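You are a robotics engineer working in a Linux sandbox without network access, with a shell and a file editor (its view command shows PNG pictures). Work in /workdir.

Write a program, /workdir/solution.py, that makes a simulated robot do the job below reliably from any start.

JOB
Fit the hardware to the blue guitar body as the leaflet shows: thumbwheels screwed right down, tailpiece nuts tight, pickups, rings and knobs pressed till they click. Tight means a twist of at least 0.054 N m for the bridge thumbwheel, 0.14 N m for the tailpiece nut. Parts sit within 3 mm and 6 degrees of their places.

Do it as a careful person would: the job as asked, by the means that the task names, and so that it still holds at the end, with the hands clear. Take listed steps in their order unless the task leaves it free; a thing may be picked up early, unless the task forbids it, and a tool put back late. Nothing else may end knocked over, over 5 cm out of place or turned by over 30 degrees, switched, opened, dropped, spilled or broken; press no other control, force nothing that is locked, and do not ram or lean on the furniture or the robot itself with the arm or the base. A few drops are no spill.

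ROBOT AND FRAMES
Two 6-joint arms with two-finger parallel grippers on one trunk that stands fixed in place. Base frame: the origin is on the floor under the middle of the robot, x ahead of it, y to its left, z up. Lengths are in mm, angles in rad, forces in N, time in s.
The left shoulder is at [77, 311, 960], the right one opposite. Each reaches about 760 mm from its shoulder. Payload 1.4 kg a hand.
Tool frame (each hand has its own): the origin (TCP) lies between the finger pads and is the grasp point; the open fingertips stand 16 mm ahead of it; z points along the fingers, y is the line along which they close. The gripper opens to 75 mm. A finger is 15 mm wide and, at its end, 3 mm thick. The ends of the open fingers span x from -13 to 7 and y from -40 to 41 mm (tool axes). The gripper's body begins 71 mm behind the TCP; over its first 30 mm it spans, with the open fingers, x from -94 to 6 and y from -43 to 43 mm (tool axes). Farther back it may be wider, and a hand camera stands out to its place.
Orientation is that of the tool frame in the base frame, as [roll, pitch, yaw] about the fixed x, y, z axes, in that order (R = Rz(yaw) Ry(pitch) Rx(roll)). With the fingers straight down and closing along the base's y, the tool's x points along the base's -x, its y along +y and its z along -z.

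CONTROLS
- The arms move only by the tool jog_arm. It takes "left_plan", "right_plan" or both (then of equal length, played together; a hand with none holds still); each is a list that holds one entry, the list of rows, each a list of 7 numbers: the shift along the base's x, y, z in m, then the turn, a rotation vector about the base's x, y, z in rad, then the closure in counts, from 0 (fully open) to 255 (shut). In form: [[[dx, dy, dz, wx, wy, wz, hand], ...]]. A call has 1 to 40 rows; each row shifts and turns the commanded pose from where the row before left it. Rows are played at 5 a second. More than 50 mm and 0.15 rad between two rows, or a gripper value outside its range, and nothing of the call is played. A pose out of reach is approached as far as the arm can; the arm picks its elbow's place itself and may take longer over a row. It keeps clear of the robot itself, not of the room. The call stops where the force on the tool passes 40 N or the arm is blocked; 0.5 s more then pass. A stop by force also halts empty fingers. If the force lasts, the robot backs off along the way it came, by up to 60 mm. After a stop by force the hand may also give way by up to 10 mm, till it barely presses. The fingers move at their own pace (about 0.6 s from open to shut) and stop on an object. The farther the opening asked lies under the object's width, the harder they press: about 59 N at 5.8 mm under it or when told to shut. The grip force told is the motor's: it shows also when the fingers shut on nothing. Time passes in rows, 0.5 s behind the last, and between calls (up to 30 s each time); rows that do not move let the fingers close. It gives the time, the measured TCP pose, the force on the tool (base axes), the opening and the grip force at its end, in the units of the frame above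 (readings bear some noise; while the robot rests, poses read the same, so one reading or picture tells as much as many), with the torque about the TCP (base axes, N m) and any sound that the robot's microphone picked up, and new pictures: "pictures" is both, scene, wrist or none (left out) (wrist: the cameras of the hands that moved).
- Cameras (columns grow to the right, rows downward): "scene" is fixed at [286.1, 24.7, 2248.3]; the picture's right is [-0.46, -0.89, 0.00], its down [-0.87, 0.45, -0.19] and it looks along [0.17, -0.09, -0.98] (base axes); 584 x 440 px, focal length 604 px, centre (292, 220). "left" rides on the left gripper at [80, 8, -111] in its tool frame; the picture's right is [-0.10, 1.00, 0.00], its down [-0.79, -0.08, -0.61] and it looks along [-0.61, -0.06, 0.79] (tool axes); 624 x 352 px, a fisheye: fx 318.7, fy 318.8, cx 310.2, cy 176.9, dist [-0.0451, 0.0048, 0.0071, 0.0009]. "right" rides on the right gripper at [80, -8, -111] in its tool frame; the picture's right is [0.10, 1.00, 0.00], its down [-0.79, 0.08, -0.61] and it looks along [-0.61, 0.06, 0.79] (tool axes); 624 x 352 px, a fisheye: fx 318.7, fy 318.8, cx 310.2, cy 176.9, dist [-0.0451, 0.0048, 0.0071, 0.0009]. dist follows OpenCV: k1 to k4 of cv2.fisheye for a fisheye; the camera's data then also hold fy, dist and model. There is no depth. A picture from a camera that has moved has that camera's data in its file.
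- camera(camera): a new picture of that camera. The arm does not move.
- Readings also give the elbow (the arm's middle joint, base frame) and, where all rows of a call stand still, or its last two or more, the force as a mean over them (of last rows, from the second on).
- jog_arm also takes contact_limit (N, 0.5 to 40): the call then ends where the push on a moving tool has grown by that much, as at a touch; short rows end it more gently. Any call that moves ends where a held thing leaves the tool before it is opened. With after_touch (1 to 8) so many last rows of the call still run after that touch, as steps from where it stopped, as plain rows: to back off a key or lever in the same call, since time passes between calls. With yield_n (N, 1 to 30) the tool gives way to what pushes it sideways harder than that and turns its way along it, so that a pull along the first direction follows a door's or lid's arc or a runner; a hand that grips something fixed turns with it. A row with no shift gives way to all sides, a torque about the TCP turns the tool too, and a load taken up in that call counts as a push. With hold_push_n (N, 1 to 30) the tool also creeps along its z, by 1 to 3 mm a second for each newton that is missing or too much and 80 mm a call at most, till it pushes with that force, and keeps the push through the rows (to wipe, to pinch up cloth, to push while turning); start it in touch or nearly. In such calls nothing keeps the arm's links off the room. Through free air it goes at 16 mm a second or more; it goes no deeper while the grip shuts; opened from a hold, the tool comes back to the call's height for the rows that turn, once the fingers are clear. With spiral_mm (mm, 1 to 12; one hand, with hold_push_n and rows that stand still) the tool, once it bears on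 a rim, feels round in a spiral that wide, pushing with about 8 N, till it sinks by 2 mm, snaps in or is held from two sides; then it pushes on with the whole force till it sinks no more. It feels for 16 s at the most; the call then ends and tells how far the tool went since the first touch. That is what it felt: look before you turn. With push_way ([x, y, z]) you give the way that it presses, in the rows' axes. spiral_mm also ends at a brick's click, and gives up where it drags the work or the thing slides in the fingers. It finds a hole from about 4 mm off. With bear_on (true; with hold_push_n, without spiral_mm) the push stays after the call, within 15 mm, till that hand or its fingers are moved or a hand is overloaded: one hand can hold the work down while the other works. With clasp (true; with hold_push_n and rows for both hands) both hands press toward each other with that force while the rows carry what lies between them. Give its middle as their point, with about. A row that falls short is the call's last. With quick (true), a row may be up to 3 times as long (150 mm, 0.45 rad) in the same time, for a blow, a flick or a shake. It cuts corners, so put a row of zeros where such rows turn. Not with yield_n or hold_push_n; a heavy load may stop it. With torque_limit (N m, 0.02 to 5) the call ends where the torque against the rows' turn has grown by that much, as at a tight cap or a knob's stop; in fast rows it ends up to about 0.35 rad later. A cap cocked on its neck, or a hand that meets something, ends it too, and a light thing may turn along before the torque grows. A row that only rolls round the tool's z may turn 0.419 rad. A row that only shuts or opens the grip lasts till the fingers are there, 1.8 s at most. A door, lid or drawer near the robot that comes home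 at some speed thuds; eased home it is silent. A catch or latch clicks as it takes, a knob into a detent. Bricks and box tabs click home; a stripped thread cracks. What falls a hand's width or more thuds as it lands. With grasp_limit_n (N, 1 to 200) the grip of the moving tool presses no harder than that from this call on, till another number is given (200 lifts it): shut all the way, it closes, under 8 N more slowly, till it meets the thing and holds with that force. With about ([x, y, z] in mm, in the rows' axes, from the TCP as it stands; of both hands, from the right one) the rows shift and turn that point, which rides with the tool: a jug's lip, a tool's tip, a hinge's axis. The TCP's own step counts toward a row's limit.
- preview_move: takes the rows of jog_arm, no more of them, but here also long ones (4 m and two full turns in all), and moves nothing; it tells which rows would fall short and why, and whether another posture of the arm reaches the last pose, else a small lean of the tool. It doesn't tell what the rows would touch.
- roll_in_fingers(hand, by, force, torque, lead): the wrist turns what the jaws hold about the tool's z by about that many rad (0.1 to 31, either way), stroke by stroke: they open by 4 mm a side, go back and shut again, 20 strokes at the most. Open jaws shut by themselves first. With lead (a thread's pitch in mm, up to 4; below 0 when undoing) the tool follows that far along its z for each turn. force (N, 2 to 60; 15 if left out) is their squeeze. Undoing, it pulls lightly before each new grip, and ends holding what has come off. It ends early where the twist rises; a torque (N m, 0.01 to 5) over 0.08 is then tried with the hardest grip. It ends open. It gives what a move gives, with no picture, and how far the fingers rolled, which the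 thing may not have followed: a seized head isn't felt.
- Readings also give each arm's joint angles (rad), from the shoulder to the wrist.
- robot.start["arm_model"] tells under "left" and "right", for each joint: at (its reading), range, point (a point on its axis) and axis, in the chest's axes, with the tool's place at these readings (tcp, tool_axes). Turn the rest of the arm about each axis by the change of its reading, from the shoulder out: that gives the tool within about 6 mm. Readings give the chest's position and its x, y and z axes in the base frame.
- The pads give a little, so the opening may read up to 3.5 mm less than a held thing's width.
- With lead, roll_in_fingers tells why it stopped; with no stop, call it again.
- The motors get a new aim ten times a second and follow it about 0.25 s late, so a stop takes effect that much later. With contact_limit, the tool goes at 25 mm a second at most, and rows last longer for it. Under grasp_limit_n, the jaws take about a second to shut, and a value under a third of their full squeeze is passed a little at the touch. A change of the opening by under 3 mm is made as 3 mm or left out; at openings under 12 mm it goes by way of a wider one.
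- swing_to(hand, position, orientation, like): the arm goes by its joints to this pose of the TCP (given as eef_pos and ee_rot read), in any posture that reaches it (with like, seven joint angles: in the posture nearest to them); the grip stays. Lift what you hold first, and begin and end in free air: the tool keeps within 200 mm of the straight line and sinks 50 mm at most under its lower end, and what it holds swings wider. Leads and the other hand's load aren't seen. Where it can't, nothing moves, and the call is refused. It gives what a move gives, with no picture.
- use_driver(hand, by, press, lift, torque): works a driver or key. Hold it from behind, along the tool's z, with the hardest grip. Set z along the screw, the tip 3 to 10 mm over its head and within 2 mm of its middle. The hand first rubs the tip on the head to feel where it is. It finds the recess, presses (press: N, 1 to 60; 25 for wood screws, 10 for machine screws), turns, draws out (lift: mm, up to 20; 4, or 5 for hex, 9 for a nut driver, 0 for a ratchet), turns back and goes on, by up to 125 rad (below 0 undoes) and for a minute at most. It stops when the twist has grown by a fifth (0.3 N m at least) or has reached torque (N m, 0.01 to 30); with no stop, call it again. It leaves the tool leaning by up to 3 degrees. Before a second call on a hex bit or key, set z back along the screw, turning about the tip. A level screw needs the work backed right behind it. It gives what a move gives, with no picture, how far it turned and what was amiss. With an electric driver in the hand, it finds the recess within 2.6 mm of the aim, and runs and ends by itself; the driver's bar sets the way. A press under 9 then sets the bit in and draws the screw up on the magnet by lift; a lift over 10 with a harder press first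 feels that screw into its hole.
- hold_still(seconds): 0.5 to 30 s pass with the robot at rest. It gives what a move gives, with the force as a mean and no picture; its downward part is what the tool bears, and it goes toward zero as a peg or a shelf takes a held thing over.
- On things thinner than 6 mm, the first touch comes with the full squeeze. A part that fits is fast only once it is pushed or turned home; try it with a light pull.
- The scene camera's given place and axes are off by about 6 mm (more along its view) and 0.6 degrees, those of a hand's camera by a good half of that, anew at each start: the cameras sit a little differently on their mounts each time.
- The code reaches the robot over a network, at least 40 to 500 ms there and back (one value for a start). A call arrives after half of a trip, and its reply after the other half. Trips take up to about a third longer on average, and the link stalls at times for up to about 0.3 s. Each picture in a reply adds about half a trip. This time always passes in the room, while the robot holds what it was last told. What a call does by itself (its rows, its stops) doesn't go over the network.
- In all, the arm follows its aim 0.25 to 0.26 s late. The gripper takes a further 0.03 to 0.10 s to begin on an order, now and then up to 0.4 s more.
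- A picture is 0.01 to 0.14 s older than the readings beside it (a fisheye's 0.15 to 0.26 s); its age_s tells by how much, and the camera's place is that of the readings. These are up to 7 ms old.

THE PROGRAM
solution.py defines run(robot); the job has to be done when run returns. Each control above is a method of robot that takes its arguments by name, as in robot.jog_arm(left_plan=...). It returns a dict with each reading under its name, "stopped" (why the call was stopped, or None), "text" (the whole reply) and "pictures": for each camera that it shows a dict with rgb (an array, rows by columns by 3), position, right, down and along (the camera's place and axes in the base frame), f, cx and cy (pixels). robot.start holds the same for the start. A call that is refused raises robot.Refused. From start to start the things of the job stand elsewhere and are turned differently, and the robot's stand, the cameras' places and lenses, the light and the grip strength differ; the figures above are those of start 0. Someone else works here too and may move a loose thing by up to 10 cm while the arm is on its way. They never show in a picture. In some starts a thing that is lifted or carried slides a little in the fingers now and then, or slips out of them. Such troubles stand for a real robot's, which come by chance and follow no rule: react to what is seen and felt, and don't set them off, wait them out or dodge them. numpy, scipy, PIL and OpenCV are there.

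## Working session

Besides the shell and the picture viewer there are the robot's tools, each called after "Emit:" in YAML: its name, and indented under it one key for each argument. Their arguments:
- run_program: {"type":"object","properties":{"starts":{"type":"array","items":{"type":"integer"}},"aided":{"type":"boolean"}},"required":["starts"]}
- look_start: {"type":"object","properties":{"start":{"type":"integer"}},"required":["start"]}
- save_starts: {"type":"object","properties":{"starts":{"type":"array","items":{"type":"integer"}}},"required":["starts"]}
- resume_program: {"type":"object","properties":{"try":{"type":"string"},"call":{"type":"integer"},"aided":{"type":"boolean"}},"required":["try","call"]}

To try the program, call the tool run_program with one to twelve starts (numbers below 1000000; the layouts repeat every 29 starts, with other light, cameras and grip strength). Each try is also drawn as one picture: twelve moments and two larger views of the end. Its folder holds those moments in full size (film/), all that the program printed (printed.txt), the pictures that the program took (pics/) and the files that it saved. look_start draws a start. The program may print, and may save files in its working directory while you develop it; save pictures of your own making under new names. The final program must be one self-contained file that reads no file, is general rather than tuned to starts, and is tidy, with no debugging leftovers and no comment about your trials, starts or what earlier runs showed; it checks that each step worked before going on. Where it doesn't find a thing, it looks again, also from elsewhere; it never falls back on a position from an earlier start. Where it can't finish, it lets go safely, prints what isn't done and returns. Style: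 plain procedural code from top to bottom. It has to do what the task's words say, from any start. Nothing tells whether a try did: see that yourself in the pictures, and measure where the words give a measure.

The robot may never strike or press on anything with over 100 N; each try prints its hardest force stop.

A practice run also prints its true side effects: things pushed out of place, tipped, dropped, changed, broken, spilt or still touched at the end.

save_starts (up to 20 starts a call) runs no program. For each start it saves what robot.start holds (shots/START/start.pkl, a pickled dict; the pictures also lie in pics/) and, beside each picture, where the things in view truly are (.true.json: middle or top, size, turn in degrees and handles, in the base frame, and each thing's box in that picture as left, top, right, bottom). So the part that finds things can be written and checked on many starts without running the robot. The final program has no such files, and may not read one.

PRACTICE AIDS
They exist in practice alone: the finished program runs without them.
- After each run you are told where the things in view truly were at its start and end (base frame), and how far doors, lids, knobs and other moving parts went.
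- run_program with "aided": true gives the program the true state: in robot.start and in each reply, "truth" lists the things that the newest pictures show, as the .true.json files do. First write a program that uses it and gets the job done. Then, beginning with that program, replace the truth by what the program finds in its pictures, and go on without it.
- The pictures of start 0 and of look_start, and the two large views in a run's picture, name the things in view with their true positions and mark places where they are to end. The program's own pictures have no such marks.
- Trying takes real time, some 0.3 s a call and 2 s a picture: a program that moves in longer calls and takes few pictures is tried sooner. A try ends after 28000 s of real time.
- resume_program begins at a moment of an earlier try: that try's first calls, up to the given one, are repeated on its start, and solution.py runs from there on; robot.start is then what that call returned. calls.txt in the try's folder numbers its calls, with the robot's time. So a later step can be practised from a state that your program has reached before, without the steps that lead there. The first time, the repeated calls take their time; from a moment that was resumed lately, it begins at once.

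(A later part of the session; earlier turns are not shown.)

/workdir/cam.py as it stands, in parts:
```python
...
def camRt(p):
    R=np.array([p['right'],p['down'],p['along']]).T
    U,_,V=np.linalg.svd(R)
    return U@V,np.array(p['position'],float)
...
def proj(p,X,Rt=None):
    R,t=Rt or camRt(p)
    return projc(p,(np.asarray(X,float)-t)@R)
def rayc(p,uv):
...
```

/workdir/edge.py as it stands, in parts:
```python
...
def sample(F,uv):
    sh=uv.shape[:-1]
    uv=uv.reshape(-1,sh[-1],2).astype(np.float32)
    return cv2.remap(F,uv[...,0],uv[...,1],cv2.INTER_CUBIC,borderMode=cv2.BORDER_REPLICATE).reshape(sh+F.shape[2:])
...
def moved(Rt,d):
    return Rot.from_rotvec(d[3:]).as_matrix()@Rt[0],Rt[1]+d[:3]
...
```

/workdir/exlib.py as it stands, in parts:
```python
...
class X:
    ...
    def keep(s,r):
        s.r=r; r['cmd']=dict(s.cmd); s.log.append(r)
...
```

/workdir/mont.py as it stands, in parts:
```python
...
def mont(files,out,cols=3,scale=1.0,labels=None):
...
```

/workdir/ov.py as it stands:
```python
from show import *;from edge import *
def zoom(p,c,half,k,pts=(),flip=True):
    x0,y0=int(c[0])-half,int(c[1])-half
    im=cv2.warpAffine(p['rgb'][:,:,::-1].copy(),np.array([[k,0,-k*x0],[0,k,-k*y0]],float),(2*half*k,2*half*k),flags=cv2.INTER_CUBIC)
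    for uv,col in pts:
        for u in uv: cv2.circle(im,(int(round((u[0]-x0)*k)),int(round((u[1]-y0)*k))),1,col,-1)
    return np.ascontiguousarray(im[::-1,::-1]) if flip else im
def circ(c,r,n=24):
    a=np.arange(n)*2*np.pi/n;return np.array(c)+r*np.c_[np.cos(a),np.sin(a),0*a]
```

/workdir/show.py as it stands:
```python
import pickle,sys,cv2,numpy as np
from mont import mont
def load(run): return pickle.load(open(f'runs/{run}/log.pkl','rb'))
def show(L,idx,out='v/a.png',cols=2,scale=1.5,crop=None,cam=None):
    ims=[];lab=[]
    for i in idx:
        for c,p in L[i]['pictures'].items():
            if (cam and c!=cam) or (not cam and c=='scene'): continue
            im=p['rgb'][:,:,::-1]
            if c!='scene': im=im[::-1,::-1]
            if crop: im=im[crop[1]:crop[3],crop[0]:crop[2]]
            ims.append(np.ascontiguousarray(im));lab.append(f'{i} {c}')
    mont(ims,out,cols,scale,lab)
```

View /workdir/v/a.png

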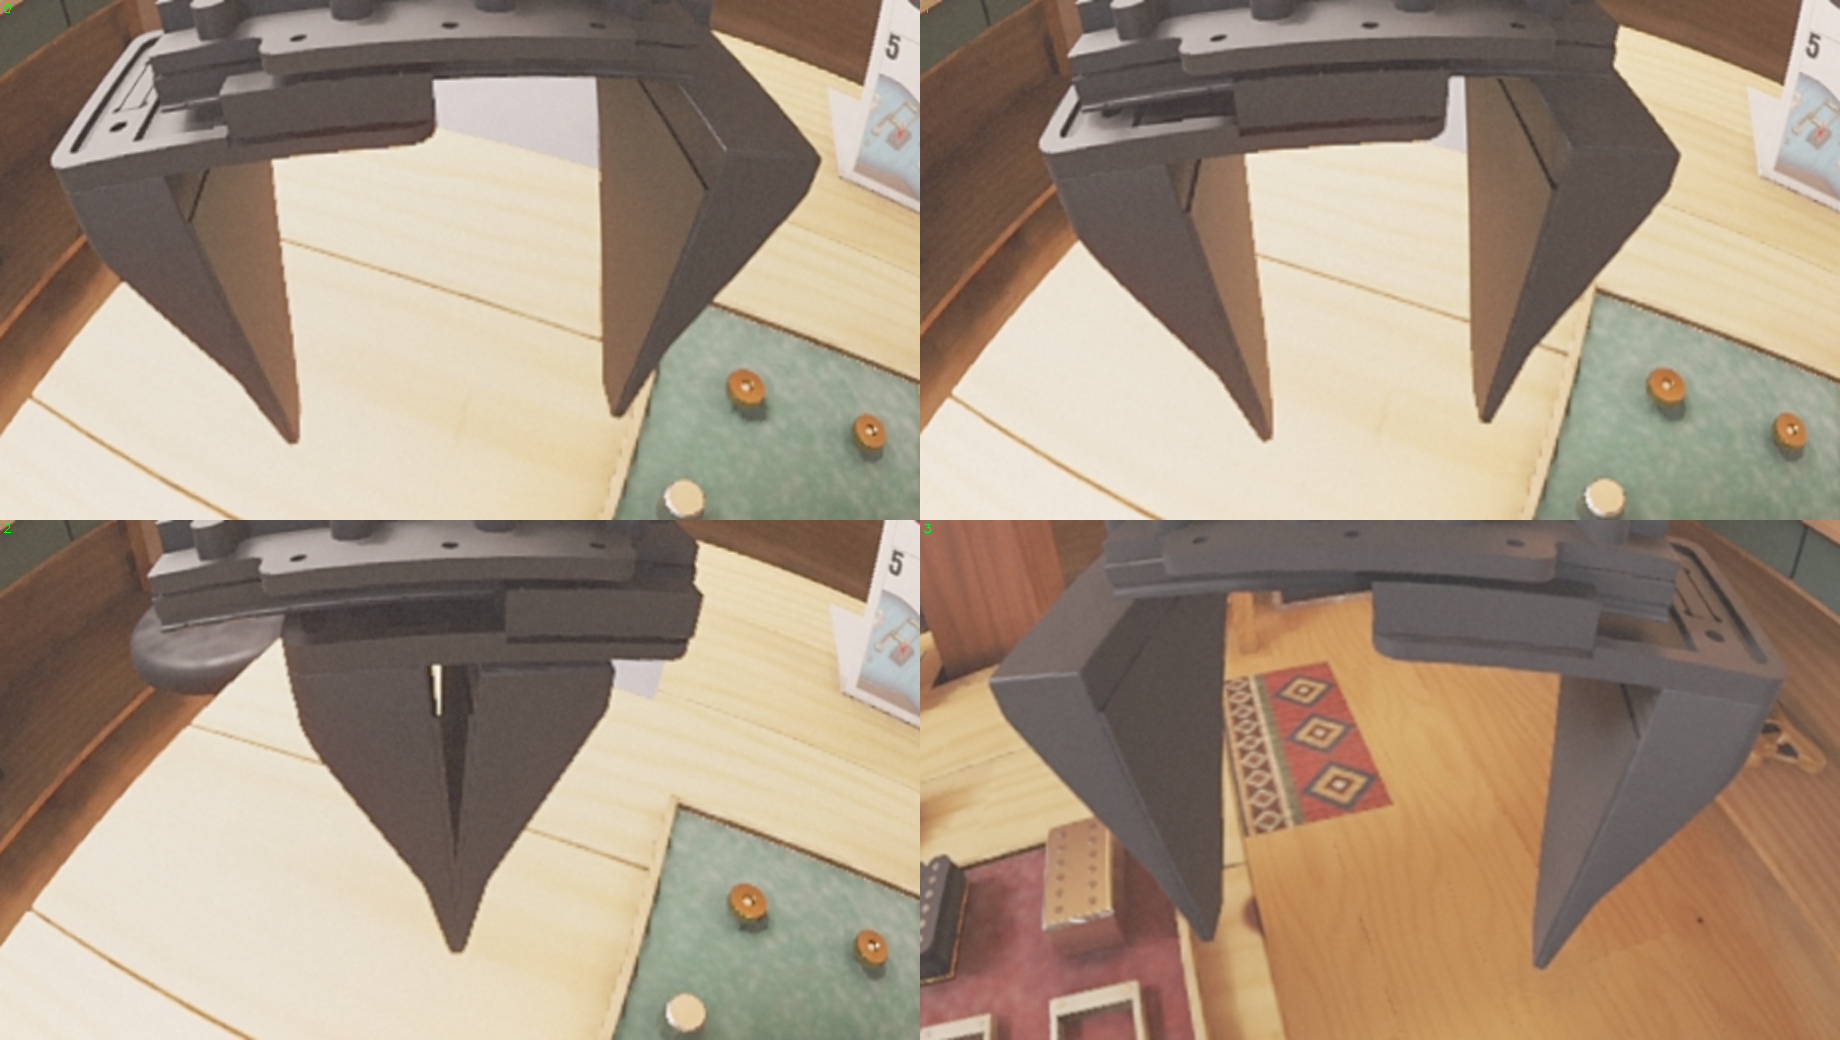

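```bash
cd /workdir; cat > fing.py <<'E'
from ov import *
from scipy.optimize import least_squares
np.set_printoptions(precision=2,suppress=True,linewidth=160)
def mount(l,c):
    R,t=camRt(l['pictures'][c]);Rt=Rot.from_euler('xyz',l[c+'_ee_rot']).as_matrix()
    return Rt.T@R,Rt.T@(t-l[c+'_eef_pos'])
L=load('008_start15');p=L[29]['pictures']['left'];Mt=mount(L[29],'left');print(Mt)
def px(X,Y): return np.array([623-(80+(X-0.5)/2),351-(Y-0.5)/2])
obs={'tipin':[(37.5,1,298,441),(37.5,-1,611,413),(24.5,1,1272-920,438),(24.5,-1,1481-920,420)],
'tipout':[(37.5,1,290,443),(37.5,-1,620,416),(24.5,1,1264-920,440),(24.5,-1,1489-920,422),(0,1,452,432),(0,-1,461,431)],
'kin':[(37.5,1,299,412),(37.5,-1,605,385),(24.5,1,1272-920,410),(24.5,-1,1475-920,392)],
'kout':[(37.5,1,240,380),(37.5,-1,657,360),(24.5,1,1222-920,374),(24.5,-1,1525-920,360),(0,1,427,366),(0,-1,487,362)],
'sh':[(37.5,1,88,240),(37.5,-1,808,192),(0,1,302,205),(0,-1,608,190)],
'base':[(37.5,1,65,195),(37.5,-1,820,158),(0,1,290,160),(0,-1,615,152)]}
for k,o in obs.items():
    f=lambda X:np.concatenate([proj(p,[X[0],s*(X[1]+h),X[2]],Mt)-px(a,b) for h,s,a,b in o])
    r=least_squares(f,[0,2,0]);print(k,r.x,np.abs(r.fun).max())
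for X,Y,s in[(283,250,1),(272,162,1),(600,200,-1),(597,80,-1)]:
    d=Mt[0]@rayc(p,px(X,Y));print(Mt[1]+d*(s*37.5-Mt[1][1])/d[1])
for X,Y in[(52,162),(435,140),(435,80),(640,75),(150,35)]:
    d=Mt[0]@rayc(p,px(X,Y));print('carriage',Mt[1]+d*(5-Mt[1][0])/d[0])
E
python3 fing.py
```

```text
(array([[-0.1 , -0.79, -0.61],
       [ 1.  , -0.08, -0.06],
       [-0.  , -0.61,  0.79]]), array([  80.08,    7.96, -110.47]))
tipin [-17.86   9.51  56.73] 5.519419245831159
tipout [ 1.34  2.97 25.11] 9.361867535621286
kin [-27.04   9.15  54.73] 5.428362258839343
kout [-0.72  8.34  0.97] 10.218085264633203
sh [  3.45  24.73 -49.28] 7.64057697989864
base [  2.75  25.16 -57.34] 8.835207720826418
[-19.59  37.5  -20.13]
[-28.32  37.5  -37.29]
[-39.71 -37.5  -11.22]
[-55.42 -37.5  -37.5 ]
carriage [  5.    63.44 -66.88]
carriage [  5.     4.98 -60.83]
carriage [  5.     4.69 -70.58]
carriage [  5.   -23.37 -71.05]
carriage [  5.    40.95 -83.1 ]
```

```bash
cd /workdir; cat >> fing.py <<'E'
print('---')
keys=list(obs)
def f(v):
    return np.concatenate([proj(p,[v[3*j],s*(v[3*j+1]+h),v[3*j+2]],(Mt[0],Mt[1]+[0,v[-1],0]))-px(a,b) for j,k in enumerate(keys) for h,s,a,b in obs[k]])
r=least_squares(f,[0,2,0]*len(keys)+[0]);print(r.x[:-1].reshape(-1,3),r.x[-1],np.abs(r.fun).max())
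c=Mt[1]+[0,r.x[-1],0]
for X,Y,s in[(299,412,1),(283,250,1),(272,162,1),(605,385,-1),(600,200,-1),(597,80,-1)]:
    d=Mt[0]@rayc(p,px(X,Y));print(c+d*(s*37.5-c[1])/d[1])
for X,Y in[(52,162),(435,140),(435,80),(640,75),(150,35)]:
    d=Mt[0]@rayc(p,px(X,Y));print('carriage',c+d*(5-c[0])/d[0])
E
python3 fing.py | sed -n '/---/,$p'
```

```text
---
[[  2.41   1.14  22.14]
 [  7.01   1.28  15.37]
 [ -4.8    0.82  20.44]
 [  5.01   6.3   -6.93]
 [  7.19  22.67 -52.28]
 [  6.7   22.99 -60.07]] -2.6953805915308866 5.101299208078672
[-1.72 37.5  15.66]
[-28.69  37.5  -11.89]
[-38.21  37.5  -30.61]
[ -3.85 -37.5   18.08]
[-32.6 -37.5 -17.1]
[-47.39 -37.5  -41.83]
carriage [  5.    60.74 -66.88]
carriage [  5.     2.29 -60.83]
carriage [  5.     2.   -70.58]
carriage [  5.   -26.06 -71.05]
carriage [  5.    38.26 -83.1 ]
```

```bash
cd /workdir; cat >> fing.py <<'E'
print('===')
def f(v):
    Rt=(Rot.from_rotvec(v[-4:-1]).as_matrix()@Mt[0],Mt[1]+[0,v[-1],0])
    return np.r_[np.concatenate([proj(p,[v[3*j],s*(v[3*j+1]+h),v[3*j+2]],Rt)-px(a,b) for j,k in enumerate(keys) for h,s,a,b in obs[k]]),v[-4:-1]*10]
r=least_squares(f,[0,2,0]*len(keys)+[0]*4);print(r.x[:-4].reshape(-1,3),np.degrees(r.x[-4:-1]),r.x[-1]);print(r.fun[:-3].reshape(-1,2).T.round(1))
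print([L[i]['left_width'] for i in(29,30,31,32)])
E
python3 fing.py | sed -n '/===/,$p'
```

```text
===
[[  5.71  -0.22  16.42]
 [  7.69   1.08  14.11]
 [ -1.48  -0.41  15.24]
 [  5.27   6.22  -7.36]
 [  6.83  22.88 -52.06]
 [  6.13  23.32 -59.74]] [ 0.78 -0.   -0.11] -1.5631309484416385
[[ 0.5 -0.4  0.3  0.9  0.5 -0.4 -0.2  0.8 -0.  -0.3  0.4 -0.3  0.2  0.6 -1.9 -2.2 -1.1  0.6  1.1  0.2  1.7  0.9  0.1  0.6 -1.  -0.4 -0.5 -0.7]
 [ 0.8 -1.4  0.8 -0.4  0.4 -0.6  0.4 -0.2 -0.  -0.1  0.6 -1.7  1.3 -0.4 -0.7  4.1 -1.7  1.9 -1.6 -1.4  2.4 -1.3 -0.9 -0.3 -1.1  0.2 -1.4  2.4]]
[75.0, 49.0, 22.0, 0.0]
```

```bash
cd /workdir; cat > fing2.py <<'E'
from ov import *
np.set_printoptions(precision=2,suppress=True,linewidth=160)
def mount(l,c):
    R,t=camRt(l['pictures'][c]);Rt=Rot.from_euler('xyz',l[c+'_ee_rot']).as_matrix()
    return Rt.T@R,Rt.T@(t-l[c+'_eef_pos'])
V0=np.array([(6.8,22.9,-52),(5.3,6.2,-7.4),(6,1.8,15.5),(5.5,0,16),(-2,0,15.5),(-28,0,-12),(-38,0,-31.)])
CNT=[10,8,1,2,10,4]
def pts(V,w):
    P=[];T=[];sg=[]
    for s in(1,-1):
        W=np.c_[V[:,0],s*(V[:,1]+w/2),V[:,2]]
        for k,n in enumerate(CNT):
            f=(np.arange(n)+0.5)[:,None]/n;P.append(W[k]*(1-f)+W[k+1]*f);T.append(np.tile(W[k+1]-W[k],(n,1)));sg+=[(s,k)]*n
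    return np.vstack(P),np.vstack(T),np.array(sg)
def meas(p,Rt,V,w,rng):
    P,T,sg=pts(V,w);uv=proj(p,P,Rt);t=proj(p,P+0.01*T,Rt)-uv;t/=np.linalg.norm(t,axis=1)[:,None]
    n=np.c_[-t[:,1],t[:,0]]*-sg[:,:1]
    F=p['rgb'].astype(np.float32).mean(2);o=np.arange(-rng-1,rng+1.01,0.5)
    prof=sum(sample(F,uv[:,None]+o[None,:,None]*n[:,None]+a*t[:,None]) for a in(-.7,0,.7))/3
    g=prof[:,4:]-prof[:,:-4];oo=o[2:-2];j=np.argmax(g,1);r=np.arange(len(P));jj=np.clip(j,1,g.shape[1]-2)
    a,b,c=g[r,jj-1],g[r,jj],g[r,jj+1];off=oo[jj]+0.5*np.clip(0.5*(a-c)/np.minimum(a-2*b+c,-1e-3),-1,1)
    ok=(j==jj)&(b>15)
    if w<20: ok&=sg[:,1]<3
    return uv+off[:,None]*n,n,ok*np.minimum(b/50,1)
cams=[]
for s in(2,7,8,15):
    L=load(f'008_start{s}')
    for c,ii in(('left',(29,30,31,32,5,9)),('right',(61,62,63,64,36,40))):
        cams.append([mount(L[ii[0]],c),mount(L[ii[0]],c),[(L[i]['pictures'][c],L[i][c+'_width']) for i in ii if c in L[i]['pictures']],(s,c)])
for s in range(29):
    l=pickle.load(open(f'shots/{s}/start.pkl','rb'))
    for c in('left','right'):
        if s not in(2,7,8,15): cams.append([mount(l,c),mount(l,c),[(l['pictures'][c],l[c+'_width'])],(s,c)])
V=V0.copy();Pw=np.diag([2.5**-2]*3+[0.006**-2]*3)*0.1
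for it,rng in enumerate([14,14,10,8,6,4,4,3,3,3,3,3,3,3]):
    H=np.eye(V.size)*0.05;g=0.05*(V0-V).ravel();keep=[];res=[]
    for cam in cams:
        Js=[];Bs=[];es=[];ws=[];Rt=cam[1]
        for p,w in cam[2]:
            q,n,wt=meas(p,Rt,V,w,rng);P=pts(V,w)[0];uv,G,J=jac(p,Rt,P,n)
            Js.append(J);es.append(np.sum((q-uv)*n,1));ws.append(wt)
            Bs.append(np.stack([np.sum((pts(V+e.reshape(-1,3),w)[0]-P)*G,1) for e in np.eye(V.size)],1))
        J,B,e,w=np.vstack(Js),np.vstack(Bs),np.concatenate(es),np.concatenate(ws);ww=w/(1+(e/(rng/3))**2)**2
        d0=np.r_[cam[0][1]-Rt[1],Rot.from_matrix(cam[0][0]@Rt[0].T).as_rotvec()]
        A=np.linalg.inv((J*ww[:,None]).T@J+Pw);JB=(J*ww[:,None]).T@B;Je=J.T@(ww*e)+Pw@d0
        H+=(B*ww[:,None]).T@B-JB.T@A@JB;g+=B.T@(ww*e)-JB.T@A@Je;keep.append((A,JB,Je));res.append(np.median(np.abs(e[w>0])))
    d=np.linalg.solve(H,g)*(it>2);V+=d.reshape(-1,3)
    for cam,(A,JB,Je) in zip(cams,keep): cam[1]=moved(cam[1],A@(Je-JB@d))
print(V,np.median(res))
D=np.array([np.r_[c[1][1]-c[0][1],np.degrees(Rot.from_matrix(c[1][0]@c[0][0].T).as_rotvec())] for c in cams])
print(np.c_[D[:8],res[:8]]);print(D[::2].mean(0),D[1::2].mean(0),D.std(0),np.abs(D).max(0))
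print([np.mean([c[0][1] for c in cams[k::2]],0) for k in(0,1)]);print([np.mean([c[0][0] for c in cams[k::2]],0).round(4).tolist() for k in(0,1)])
pickle.dump((V,{c[3]:c[1] for c in cams}),open('fing.pkl','wb'))
ims=[]
for cam in (cams[0],cams[3]):
  for p,w in cam[2][:2]: ims.append(zoom(p,(310,170),110,2,[(proj(p,pts(V,w)[0],cam[1]),(0,255,0))]))
mont(ims,'v/a.png',4)
E
time python3 fing2.py
```

```text
[[  7.26  23.52 -51.71]
 [  7.48   2.49  -7.41]
 [  6.44   0.77  17.94]
 [  4.06  -0.17  15.43]
 [ -5.37   1.14  20.49]
 [-27.37  -1.56 -12.04]
 [-34.34  -3.21 -31.99]] 0.8406447358429495
[[ 0.19  0.26  1.33 -0.76 -0.7  -0.08  0.97]
 [-0.92  0.17 -5.85 -1.84  0.32  1.17  1.04]
 [-1.22  0.12  1.82  0.95 -0.42  0.4   0.63]
 [ 1.78 -2.57 -7.45 -0.31 -0.29 -0.3   0.64]
 [-2.13 -3.46  2.62  0.03  0.02  0.03  1.29]
 [-2.25  0.71  8.78  0.09 -0.36 -0.58  1.31]
 [-4.71  1.2  11.67  0.25  0.6   0.07  1.18]
 [ 2.84 -0.9  -1.01 -0.24  0.21  0.33  1.63]]
[-0.77 -0.14  0.91  0.12 -0.02 -0.06] [ 0.49 -0.4  -1.56 -0.24 -0.    0.11] [2.74 2.25 4.64 0.42 0.22 0.24] [ 7.07  6.53 11.67  1.84  0.7   1.17]
[array([  80.36,    7.9 , -110.37]), array([  80.38,   -8.03, -110.75])]
[[[-0.0976, -0.7871, -0.609], [0.9952, -0.0771, -0.0599], [0.0002, -0.612, 0.7909]], [[0.0975, -0.7873, -0.6088], [0.9952, 0.0772, 0.0596], [0.0001, -0.6117, 0.7911]]]
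real	0m11.727s
user	0m11.706s
sys	0m0.165s
```

View /workdir/v/a.png

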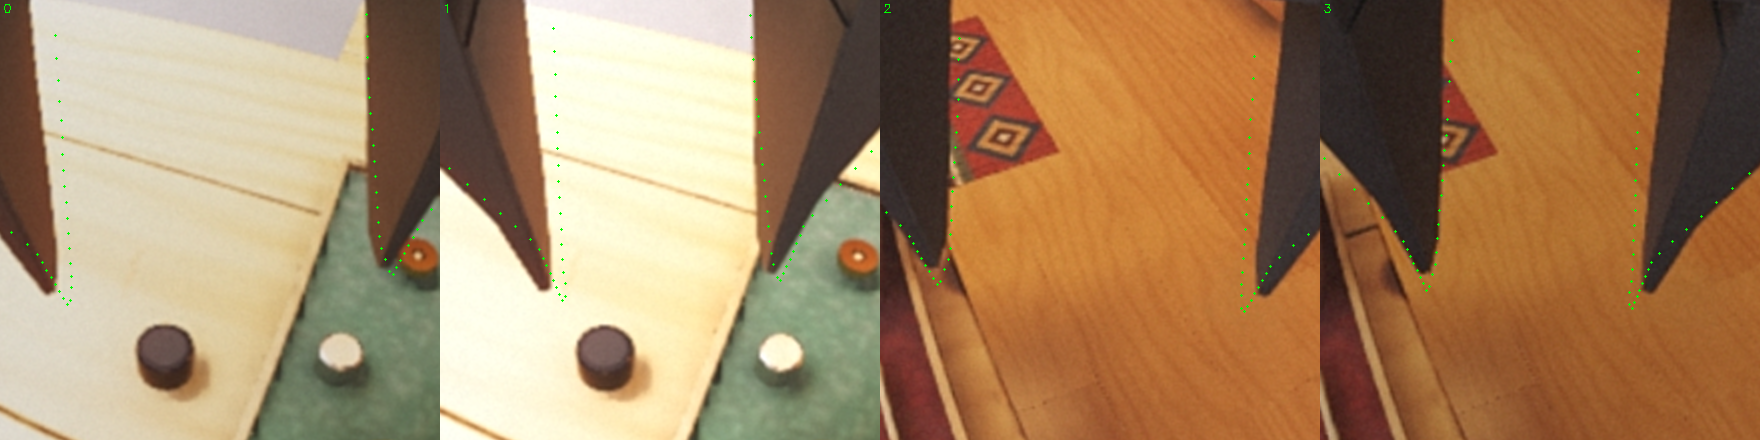

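```bash
cd /workdir; sed -i 's/t\[:,0\]\]\*-sg\[:,:1\]/t[:,0]]*sg[:,:1]/' fing2.py; python3 fing2.py
```

```text
[[  8.14  21.8  -52.32]
 [  6.31   7.18 -12.19]
 [  6.09   2.5   14.96]
 [  5.34   0.17  15.95]
 [ -5.42   0.18  15.96]
 [-18.87   0.15   0.7 ]
 [-42.91   1.76 -26.55]] 0.12087513506412549
[[-0.44 -0.93  2.43  0.17 -0.23 -0.23  0.19]
 [ 2.2  -0.53 -2.83  0.42  0.08 -0.05  0.19]
 [ 1.01 -0.24 -3.76 -0.41 -0.28 -0.46  0.16]
 [-1.43  0.44  0.49 -0.04  0.35  0.04  0.18]
 [-0.37 -0.21 -4.78 -0.37 -0.   -0.4   0.26]
 [ 3.54 -1.08 -0.46  0.02  0.56  0.16  0.24]
 [ 0.67 -2.55 -2.72  0.25 -0.19 -0.05  0.17]
 [-3.35 -2.14  0.13 -0.3   0.09  0.13  0.2 ]]
[-0.32 -0.67 -0.23 -0.12 -0.12 -0.09] [-0.01  0.39 -1.06  0.01  0.06 -0.04] [2.92 1.89 2.93 0.21 0.27 0.22] [7.8  5.03 7.36 0.47 0.68 0.6 ]
[array([  80.36,    7.9 , -110.37]), array([  80.38,   -8.03, -110.75])]
[[[-0.0976, -0.7871, -0.609], [0.9952, -0.0771, -0.0599], [0.0002, -0.612, 0.7909]], [[0.0975, -0.7873, -0.6088], [0.9952, 0.0772, 0.0596], [0.0001, -0.6117, 0.7911]]]
```

View /workdir/v/a.png

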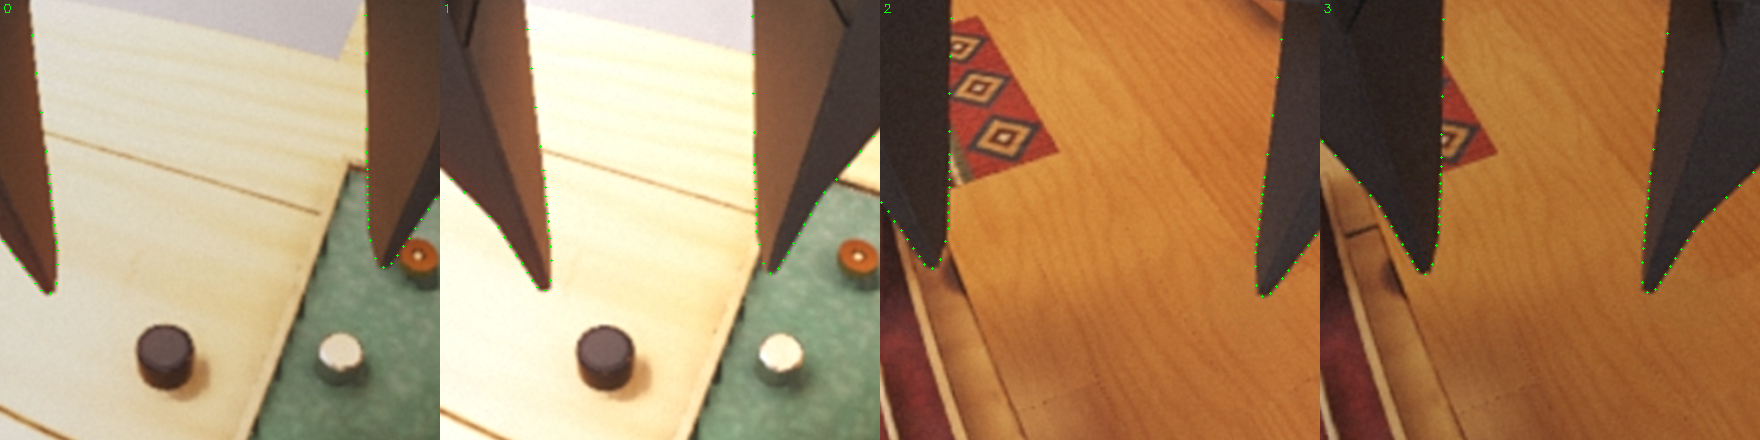

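```bash
cd /workdir; ls; ls runs; cat kin.py; cat cam.py
```

```text
ba1.pkl
ba1.py
ba2.py
ba3.pkl
ba3.py
cam.py
edge.py
ex1.py
ex2.py
ex3.py
ex4.py
exlib.py
fing.pkl
fing.py
fing2.py
kin.py
mont.py
out0.pkl
ov.py
pics
runs
shots
show.py
solution.py
start0
v
002_start1
004_start0
005_start1
006_start1
007_start1
008_start15
008_start2
008_start7
008_start8
import numpy as np
from scipy.spatial.transform import Rotation as Rot
from scipy.optimize import least_squares
DOWN=np.array([[-1,0,0],[0,1,0],[0,0,-1.]])
def ori(yaw,tilt,side=0):
    return Rot.from_euler('z',yaw,degrees=True).as_matrix()@Rot.from_euler('y',-tilt,degrees=True).as_matrix()@Rot.from_euler('x',side,degrees=True).as_matrix()@DOWN
IDX=[0,1,3,4,5,6]
def rodr(a,t):
    K=np.array([[0,-a[2],a[1]],[a[2],0,-a[0]],[-a[1],a[0],0]])
    return np.eye(3)+np.sin(t)*K+(1-np.cos(t))*K@K
def fk(m,q,chest=np.array([0,0,960.])):
    R=np.eye(3);t=np.zeros(3);pts=[]
    for k,i in enumerate(IDX):
        a=np.array(m['axis'][i]);a=a/np.linalg.norm(a);p=np.array(m['point'][i])
        pts.append((R@p+t+chest,R@a))
        Q=rodr(a,q[k]-m['at'][i])
        t=t+R@(p-Q@p);R=R@Q
    U,_,V=np.linalg.svd(np.array(m['tool_axes']).T)
    return R@np.array(m['tcp'])+t+chest,R@U@V,pts
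def ik(m,p,R,q0=None,margin=0.03):
    lo=np.array([m['range'][i][0] for i in IDX])+margin;hi=np.array([m['range'][i][1] for i in IDX])-margin
    lo[2]=0.45
    q=np.array([0,0.8,1.2,1.1,1.57,0]) if q0 is None else np.array(q0,float)
    for it in range(60):
        pp,RR,pts=fk(m,q)
        e=np.r_[p-pp,200*Rot.from_matrix(R@RR.T).as_rotvec()]
        J=np.array([np.r_[np.cross(a,pp-o),200*a] for o,a in pts]).T
        if np.linalg.norm(e)<0.05: break
        dq=np.linalg.solve(J.T@J+4*np.eye(6),J.T@e)
        dq*=min(1,0.4/np.abs(dq).max())
        q=np.clip(q+dq,lo,hi)
    return q,np.linalg.norm(e)
import numpy as np, cv2
from scipy.spatial.transform import Rotation as Rot
def camRt(p):
    R=np.array([p['right'],p['down'],p['along']]).T
    U,_,V=np.linalg.svd(R)
    return U@V,np.array(p['position'],float)
def projc(p,X):
    x,y,z=X[...,0],X[...,1],X[...,2]
    if 'dist' in p:
        r=np.hypot(x,y)+1e-9;th=np.arctan2(r,z);k=p['dist'];t2=th*th
        d=th*(1+t2*(k[0]+t2*(k[1]+t2*(k[2]+t2*k[3]))))/r
        return np.stack([p['cx']+p['f']*x*d,p['cy']+p['fy']*y*d],-1)
    return np.stack([p['cx']+p['f']*x/z,p['cy']+p['f']*y/z],-1)
def proj(p,X,Rt=None):
    R,t=Rt or camRt(p)
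    return projc(p,(np.asarray(X,float)-t)@R)
def rayc(p,uv):
    uv=np.asarray(uv,float)
    x=(uv[...,0]-p['cx'])/p['f'];y=(uv[...,1]-p['cy'])/p.get('fy',p['f'])
    if 'dist' in p:
        d=np.hypot(x,y)+1e-12;th=d.copy();k=p['dist']
        for _ in range(8):
            t2=th*th;th=d/(1+t2*(k[0]+t2*(k[1]+t2*(k[2]+t2*k[3]))))
        return np.stack([x/d*np.sin(th),y/d*np.sin(th),np.cos(th)],-1)
    v=np.stack([x,y,np.ones_like(x)],-1);return v/np.linalg.norm(v,axis=-1,keepdims=True)
def onplane(p,uv,z,Rt=None):
    R,t=Rt or camRt(p)
    d=rayc(p,uv)@R.T
    return t+d*((z-t[2])/d[...,2])[...,None]
def ortho(p,x0,x1,y0,y1,z,res=1.0,Rt=None):
    xs=np.arange(x1,x0,-res);ys=np.arange(y1,y0,-res)
    Xg,Yg=np.meshgrid(xs,ys,indexing='ij')
    uv=proj(p,np.stack([Xg,Yg,np.full_like(Xg,z)],-1),Rt).astype(np.float32)
    return cv2.remap(p['rgb'],uv[...,0],uv[...,1],cv2.INTER_LINEAR)
```

```bash
cd /workdir; cat edge.py; cat exlib.py; cat ex4.py; cat show.py ov.py mont.py
```

```text
from cam import *
from scipy.interpolate import CubicSpline
def sample(F,uv):
    sh=uv.shape[:-1]
    uv=uv.reshape(-1,sh[-1],2).astype(np.float32)
    return cv2.remap(F,uv[...,0],uv[...,1],cv2.INTER_CUBIC,borderMode=cv2.BORDER_REPLICATE).reshape(sh+F.shape[2:])
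def spline_pts(C,step):
    s=np.r_[0,np.cumsum(np.linalg.norm(np.diff(C,axis=0),axis=1))]
    return s,np.arange(step/2,s[-1],step)
def model_edges(M,cam,basis):
    """points, tangents (outside to the right/left), kind"""
    P=[];N=[];K=[];I=[]
    s,u=basis
    cs=CubicSpline(s,M['out']);p=cs(u);t=cs(u,1);t/=np.linalg.norm(t,axis=1)[:,None]
    P.append(np.c_[p,0*u]);N.append(np.c_[t[:,1],-t[:,0],0*u]);K.append(np.zeros(len(u)));I.append(np.full(len(u),-1))
    def line(a,b,n,cnt):
        f=np.linspace(0.06,0.94,cnt)[:,None];q=np.array(a)*(1-f)+np.array(b)*f
        P.append(np.c_[q,np.zeros(cnt)]);N.append(np.tile(list(n)+[0],(cnt,1)));K.append(np.ones(cnt));I.append(np.full(cnt,-1))
    w,l=M['cav'][2:4]
    for cy in M['cav'][:2]:
        line((-l,cy+w),(l,cy+w),(0,-1),20);line((-l,cy-w),(l,cy-w),(0,1),20)
        line((l,cy-w),(l,cy+w),(-1,0),12);line((-l,cy-w),(-l,cy+w),(1,0),12)
    a,b,c=M['poc']
    line((b,a),(c,a),(0,-1),14);line((b,a),(b,-185),(1,0),14);line((c,a),(c,-185),(-1,0),14)
    for k,(x,y,kind) in enumerate(zip(M['pins'][:,0],M['pins'][:,1],[0,0,1,1,2,2,2,2])):
        r,h,fr,fh=M['pk'][kind]
        d=np.array([x,y])-cam[:2];D=np.linalg.norm(d);az=np.arctan2(d[1],d[0])
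        def ring(rad,z,angs,nz):
            n=np.c_[np.cos(az+angs),np.sin(az+angs),0*angs]
            P.append(np.array([x,y,0])+rad*n+np.array([0,0,1])*np.reshape(z,(-1,1)));N.append(-n);K.append(np.full(len(angs),2));I.append(np.full(len(angs),k))
        zs=np.linspace(0.45*h,h-1.5,6)
        for sg in (1,-1): ring(r,zs,np.full(6,sg*(np.pi/2+r/D)),0)
        ring(r-0.6,h,np.radians([-25,0,25]),0)
        if kind<2:
            ring(fr,0,np.radians([110,130,155,180,205,230,250]),0);ring(fr,fh,np.radians([55,75,-55,-75]),0)
        else:
            ring(fr,0,np.radians([120,150,180,210,240]),0)
    return np.vstack(P),np.vstack(N),np.concatenate(K).astype(int),np.concatenate(I)
def feats(rgb):
    f=rgb.astype(np.float32)
    return np.dstack([f[...,0]*0.6+f[...,1]*0.3-0.1*f[...,2],0.6*f[...,0]-0.3*f[...,1]-0.7*f[...,2],f[...,0]-f[...,2]])
def img_normals(p,Rt,P,N):
    T=np.cross(N,[0,0,1.])
    side=np.abs(np.sum(N[:,:2]*(P[:,:2]-Rt[1][:2]),1))<0.02*np.linalg.norm(P[:,:2]-Rt[1][:2],axis=1)
    return T,side
def measure(p,F,Rt,P,N,K,I,rng,mask=None):
    T,side=img_normals(p,Rt,P,N)
    T[side&(K==2)]=[0,0,1]
    uv=proj(p,P,Rt);t=proj(p,P+0.5*T,Rt)-uv;t/=np.linalg.norm(t,axis=1)[:,None]+1e-9
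    n=np.c_[t[:,1],-t[:,0]];n*=np.sign(np.sum(n*(proj(p,P+0.5*N,Rt)-uv),1))[:,None]
    o=np.arange(-rng-1,rng+1.01,0.5)
    prof=sum(sample(F,uv[:,None]+o[None,:,None]*n[:,None]+a*t[:,None]) for a in(-1,0,1))/3
    prof=prof[np.arange(len(P)),:,K]
    g=(prof[:,4:]-prof[:,:-4]);oo=o[2:-2]
    j=np.argmax(g*(1-0.3*(oo/rng)**2),1);r=np.arange(len(P));jj=np.clip(j,1,g.shape[1]-2)
    a,b,c=g[r,jj-1],g[r,jj],g[r,jj+1]
    off=oo[jj]+0.5*np.clip(0.5*(a-c)/np.minimum(a-2*b+c,-1e-3),-1,1)
    H,W=F.shape[:2]
    ok=(j==jj)&(b>14)&(uv[:,0]>4)&(uv[:,0]<W-5)&(uv[:,1]>4)&(uv[:,1]<H-5)&(((P-Rt[1])@Rt[0])[:,2]>20)
    if mask is not None: ok&=mask[np.clip(uv[:,1].astype(int),0,H-1),np.clip(uv[:,0].astype(int),0,W-1)]==0
    return uv+off[:,None]*n,n,ok*np.minimum(b/50,1)
def moved(Rt,d):
    return Rot.from_rotvec(d[3:]).as_matrix()@Rt[0],Rt[1]+d[:3]
def jac(p,Rt,P,n):
    uv=proj(p,P,Rt)
    G=np.stack([np.sum((proj(p,P+0.05*e,Rt)-uv)*n,1)/0.05 for e in np.eye(3)],1)
    return uv,G,np.c_[-G,-np.cross(P-Rt[1],G)]
def fit(p,Rt,M,basis,mask,rngs=(12,8,5,3,2.5),prior=(15,0.05)):
    F=feats(p['rgb']);Rt0=Rt
    for rng in rngs:
        P,N,K,I=model_edges(M,Rt[1],basis)
        q,n,w=measure(p,F,Rt,P,N,K,I,rng,mask)
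        if rng>4: w=w*(K<2)
        for it in range(4):
            uv,G,J=jac(p,Rt,P,n);e=np.sum((q-uv)*n,1)
            ww=w/(1+(e/max(0.5,rng/(3+it)))**2)**2
            d0=np.r_[Rt0[1]-Rt[1],Rot.from_matrix(Rt0[0]@Rt[0].T).as_rotvec()];Pw=np.diag(np.repeat(np.array(prior)**-2.,3))
            Rt=moved(Rt,np.linalg.solve((J*ww[:,None]).T@J+Pw,J.T@(ww*e)+Pw@d0))
    return Rt,np.sum((w>0)&(np.abs(e)<0.8)),np.sum(w>0)
import pickle
class X:
    def __init__(s,robot):
        s.robot=robot; s.r=robot.start; s.log=[]; s.grip={'left':0,'right':0}; s.cmd={h:s.pose(h) for h in('left','right')}; s.keep(s.r)
    def keep(s,r):
        s.r=r; r['cmd']=dict(s.cmd); s.log.append(r)
    def save(s):
        pickle.dump(s.log,open('log.pkl','wb'))
    def pose(s,hand):
        return np.array(s.r[hand+'_eef_pos']),Rot.from_euler('xyz',s.r[hand+'_ee_rot']).as_matrix()
    def say(s,tag,hand):
        r=s.r
        extra=[l for l in r['text'].split('\n') if not l.startswith(('left_','right_','time','chest','left joints','right joints'))]
        print(len(s.log)-1,tag,hand,r[hand+'_eef_pos'],r[hand+'_ee_rot'],'F',r[hand+'_contact_force'],'M',r[hand+'_moment'],'w',r[hand+'_width'],r[hand+'_grip_force'],r['stopped'],extra)
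    def go(s,hand,p,R,grip=None,pic='wrist',step=30,still=2,**kw):
        if grip is not None: s.grip[hand]=grip
        grip=s.grip[hand]
        p0,R0=s.cmd[hand]
        if R is None: R=R0
        d=np.array(p)-p0; w=Rot.from_matrix(R@R0.T).as_rotvec()
        n=min(int(max(np.linalg.norm(d)/step,np.linalg.norm(w)/0.1,0))+1,40-still)
        rows=[[float(v) for v in list(d/n/1000)+list(w/n)]+[grip]]*n+[[0]*6+[grip]]*still
        s.cmd[hand]=(np.array(p,float),R)
        s.keep(s.robot.jog_arm(**{hand+'_plan':[rows]},pictures=pic,**kw))
        s.say('GO '+str(np.round(p,1)),hand)
        return s.r
    def rel(s,hand,d,**k):
        return s.go(hand,s.cmd[hand][0]+d,None,**k)
    def near(s,hand,p,yaw=0,extra=0,**k):
        y0=300 if hand=='left' else -300
        az=np.degrees(np.arctan2(p[1]-y0,p[0]-60))
        m=s.robot.start['arm_model'][hand]
        for t in range(0,70,2):
            R=ori(az,t)@Rot.from_euler('z',-yaw,degrees=True).as_matrix()
            if ik(m,np.array(p)+15*np.array([np.cos(np.radians(az)),np.sin(np.radians(az)),0]),R)[1]<1: break
        return s.go(hand,p,ori(az,t+extra)@Rot.from_euler('z',-yaw,degrees=True).as_matrix(),**k)
def run(robot):
    x=X(robot);x.say=lambda *a:None
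    rng=np.random.default_rng(1)
    try:
        w=sorted([t['centre'] for t in robot.start['truth'] if 'thumb' in t['name']],key=lambda c:c[1])[0]
        bx,by=w[0]+27,w[1]-300
        x.near('right',[330,-380,970],pic='none')
        for hand,sg in(('left',1),('right',-1)):
            m=robot.start['arm_model'][hand]
            x.near(hand,[400,sg*200,930],pic='none')
            n=0
            while n<16:
                p=np.array([rng.uniform(380,bx),by+rng.uniform(-150,150)+sg*60,rng.uniform(850,930)])
                if sg*p[1]<-40: continue
                az=np.degrees(np.arctan2(p[1]-sg*300,p[0]-60))
                look=np.degrees(np.arctan2(by+20-p[1],bx+60-p[0]))+rng.uniform(-35,35)
                R=ori(az,rng.uniform(0,32),rng.uniform(-12,12))@Rot.from_euler('z',-(look-az),degrees=True).as_matrix()
                if ik(m,p+[12,0,0],R,margin=0.1)[1]>1: continue
                x.go(hand,p,R);n+=1
                if n in(5,10):
                    for d in([0,8,0],[0,-8,0],[0,-8,0],[0,8,0]): x.rel(hand,d,pic='wrist' if d[1]*(np.sum(x.cmd[hand][0]-p))<-1 else 'none')
            x.near(hand,[420,sg*200,930],pic='none')
            x.near(hand,[450,sg*480,880],pic='none')
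            for g in(0,90,180,255):
                x.rel(hand,[0,0,0],grip=g,still=5)
            x.near(hand,[330,sg*380,970],pic='none')
    finally: x.save()
import pickle,sys,cv2,numpy as np
from mont import mont
def load(run): return pickle.load(open(f'runs/{run}/log.pkl','rb'))
def show(L,idx,out='v/a.png',cols=2,scale=1.5,crop=None,cam=None):
    ims=[];lab=[]
    for i in idx:
        for c,p in L[i]['pictures'].items():
            if (cam and c!=cam) or (not cam and c=='scene'): continue
            im=p['rgb'][:,:,::-1]
            if c!='scene': im=im[::-1,::-1]
            if crop: im=im[crop[1]:crop[3],crop[0]:crop[2]]
            ims.append(np.ascontiguousarray(im));lab.append(f'{i} {c}')
    mont(ims,out,cols,scale,lab)
from show import *;from edge import *
def zoom(p,c,half,k,pts=(),flip=True):
    x0,y0=int(c[0])-half,int(c[1])-half
    im=cv2.warpAffine(p['rgb'][:,:,::-1].copy(),np.array([[k,0,-k*x0],[0,k,-k*y0]],float),(2*half*k,2*half*k),flags=cv2.INTER_CUBIC)
    for uv,col in pts:
        for u in uv: cv2.circle(im,(int(round((u[0]-x0)*k)),int(round((u[1]-y0)*k))),1,col,-1)
    return np.ascontiguousarray(im[::-1,::-1]) if flip else im
def circ(c,r,n=24):
    a=np.arange(n)*2*np.pi/n;return np.array(c)+r*np.c_[np.cos(a),np.sin(a),0*a]
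import cv2,sys,numpy as np
def mont(files,out,cols=3,scale=1.0,labels=None):
    ims=[]
    for i,f in enumerate(files):
        im=cv2.imread(f) if isinstance(f,str) else f.copy()
        if scale!=1: im=cv2.resize(im,None,fx=scale,fy=scale,interpolation=cv2.INTER_CUBIC if scale>1 else cv2.INTER_AREA)
        lab=labels[i] if labels else (f if isinstance(f,str) else str(i))
        cv2.putText(im,lab[-40:],(3,12),0,0.4,(0,255,0),1)
        ims.append(im)
    h=max(i.shape[0] for i in ims);w=max(i.shape[1] for i in ims)
    rows=(len(ims)+cols-1)//cols
    M=np.zeros((rows*h,cols*w,3),np.uint8)
    for k,im in enumerate(ims):
        M[k//cols*h:k//cols*h+im.shape[0],k%cols*w:k%cols*w+im.shape[1]]=im
    cv2.imwrite(out,M)
if __name__=='__main__':
    mont(sys.argv[4:],sys.argv[1],int(sys.argv[2]),float(sys.argv[3]))
```

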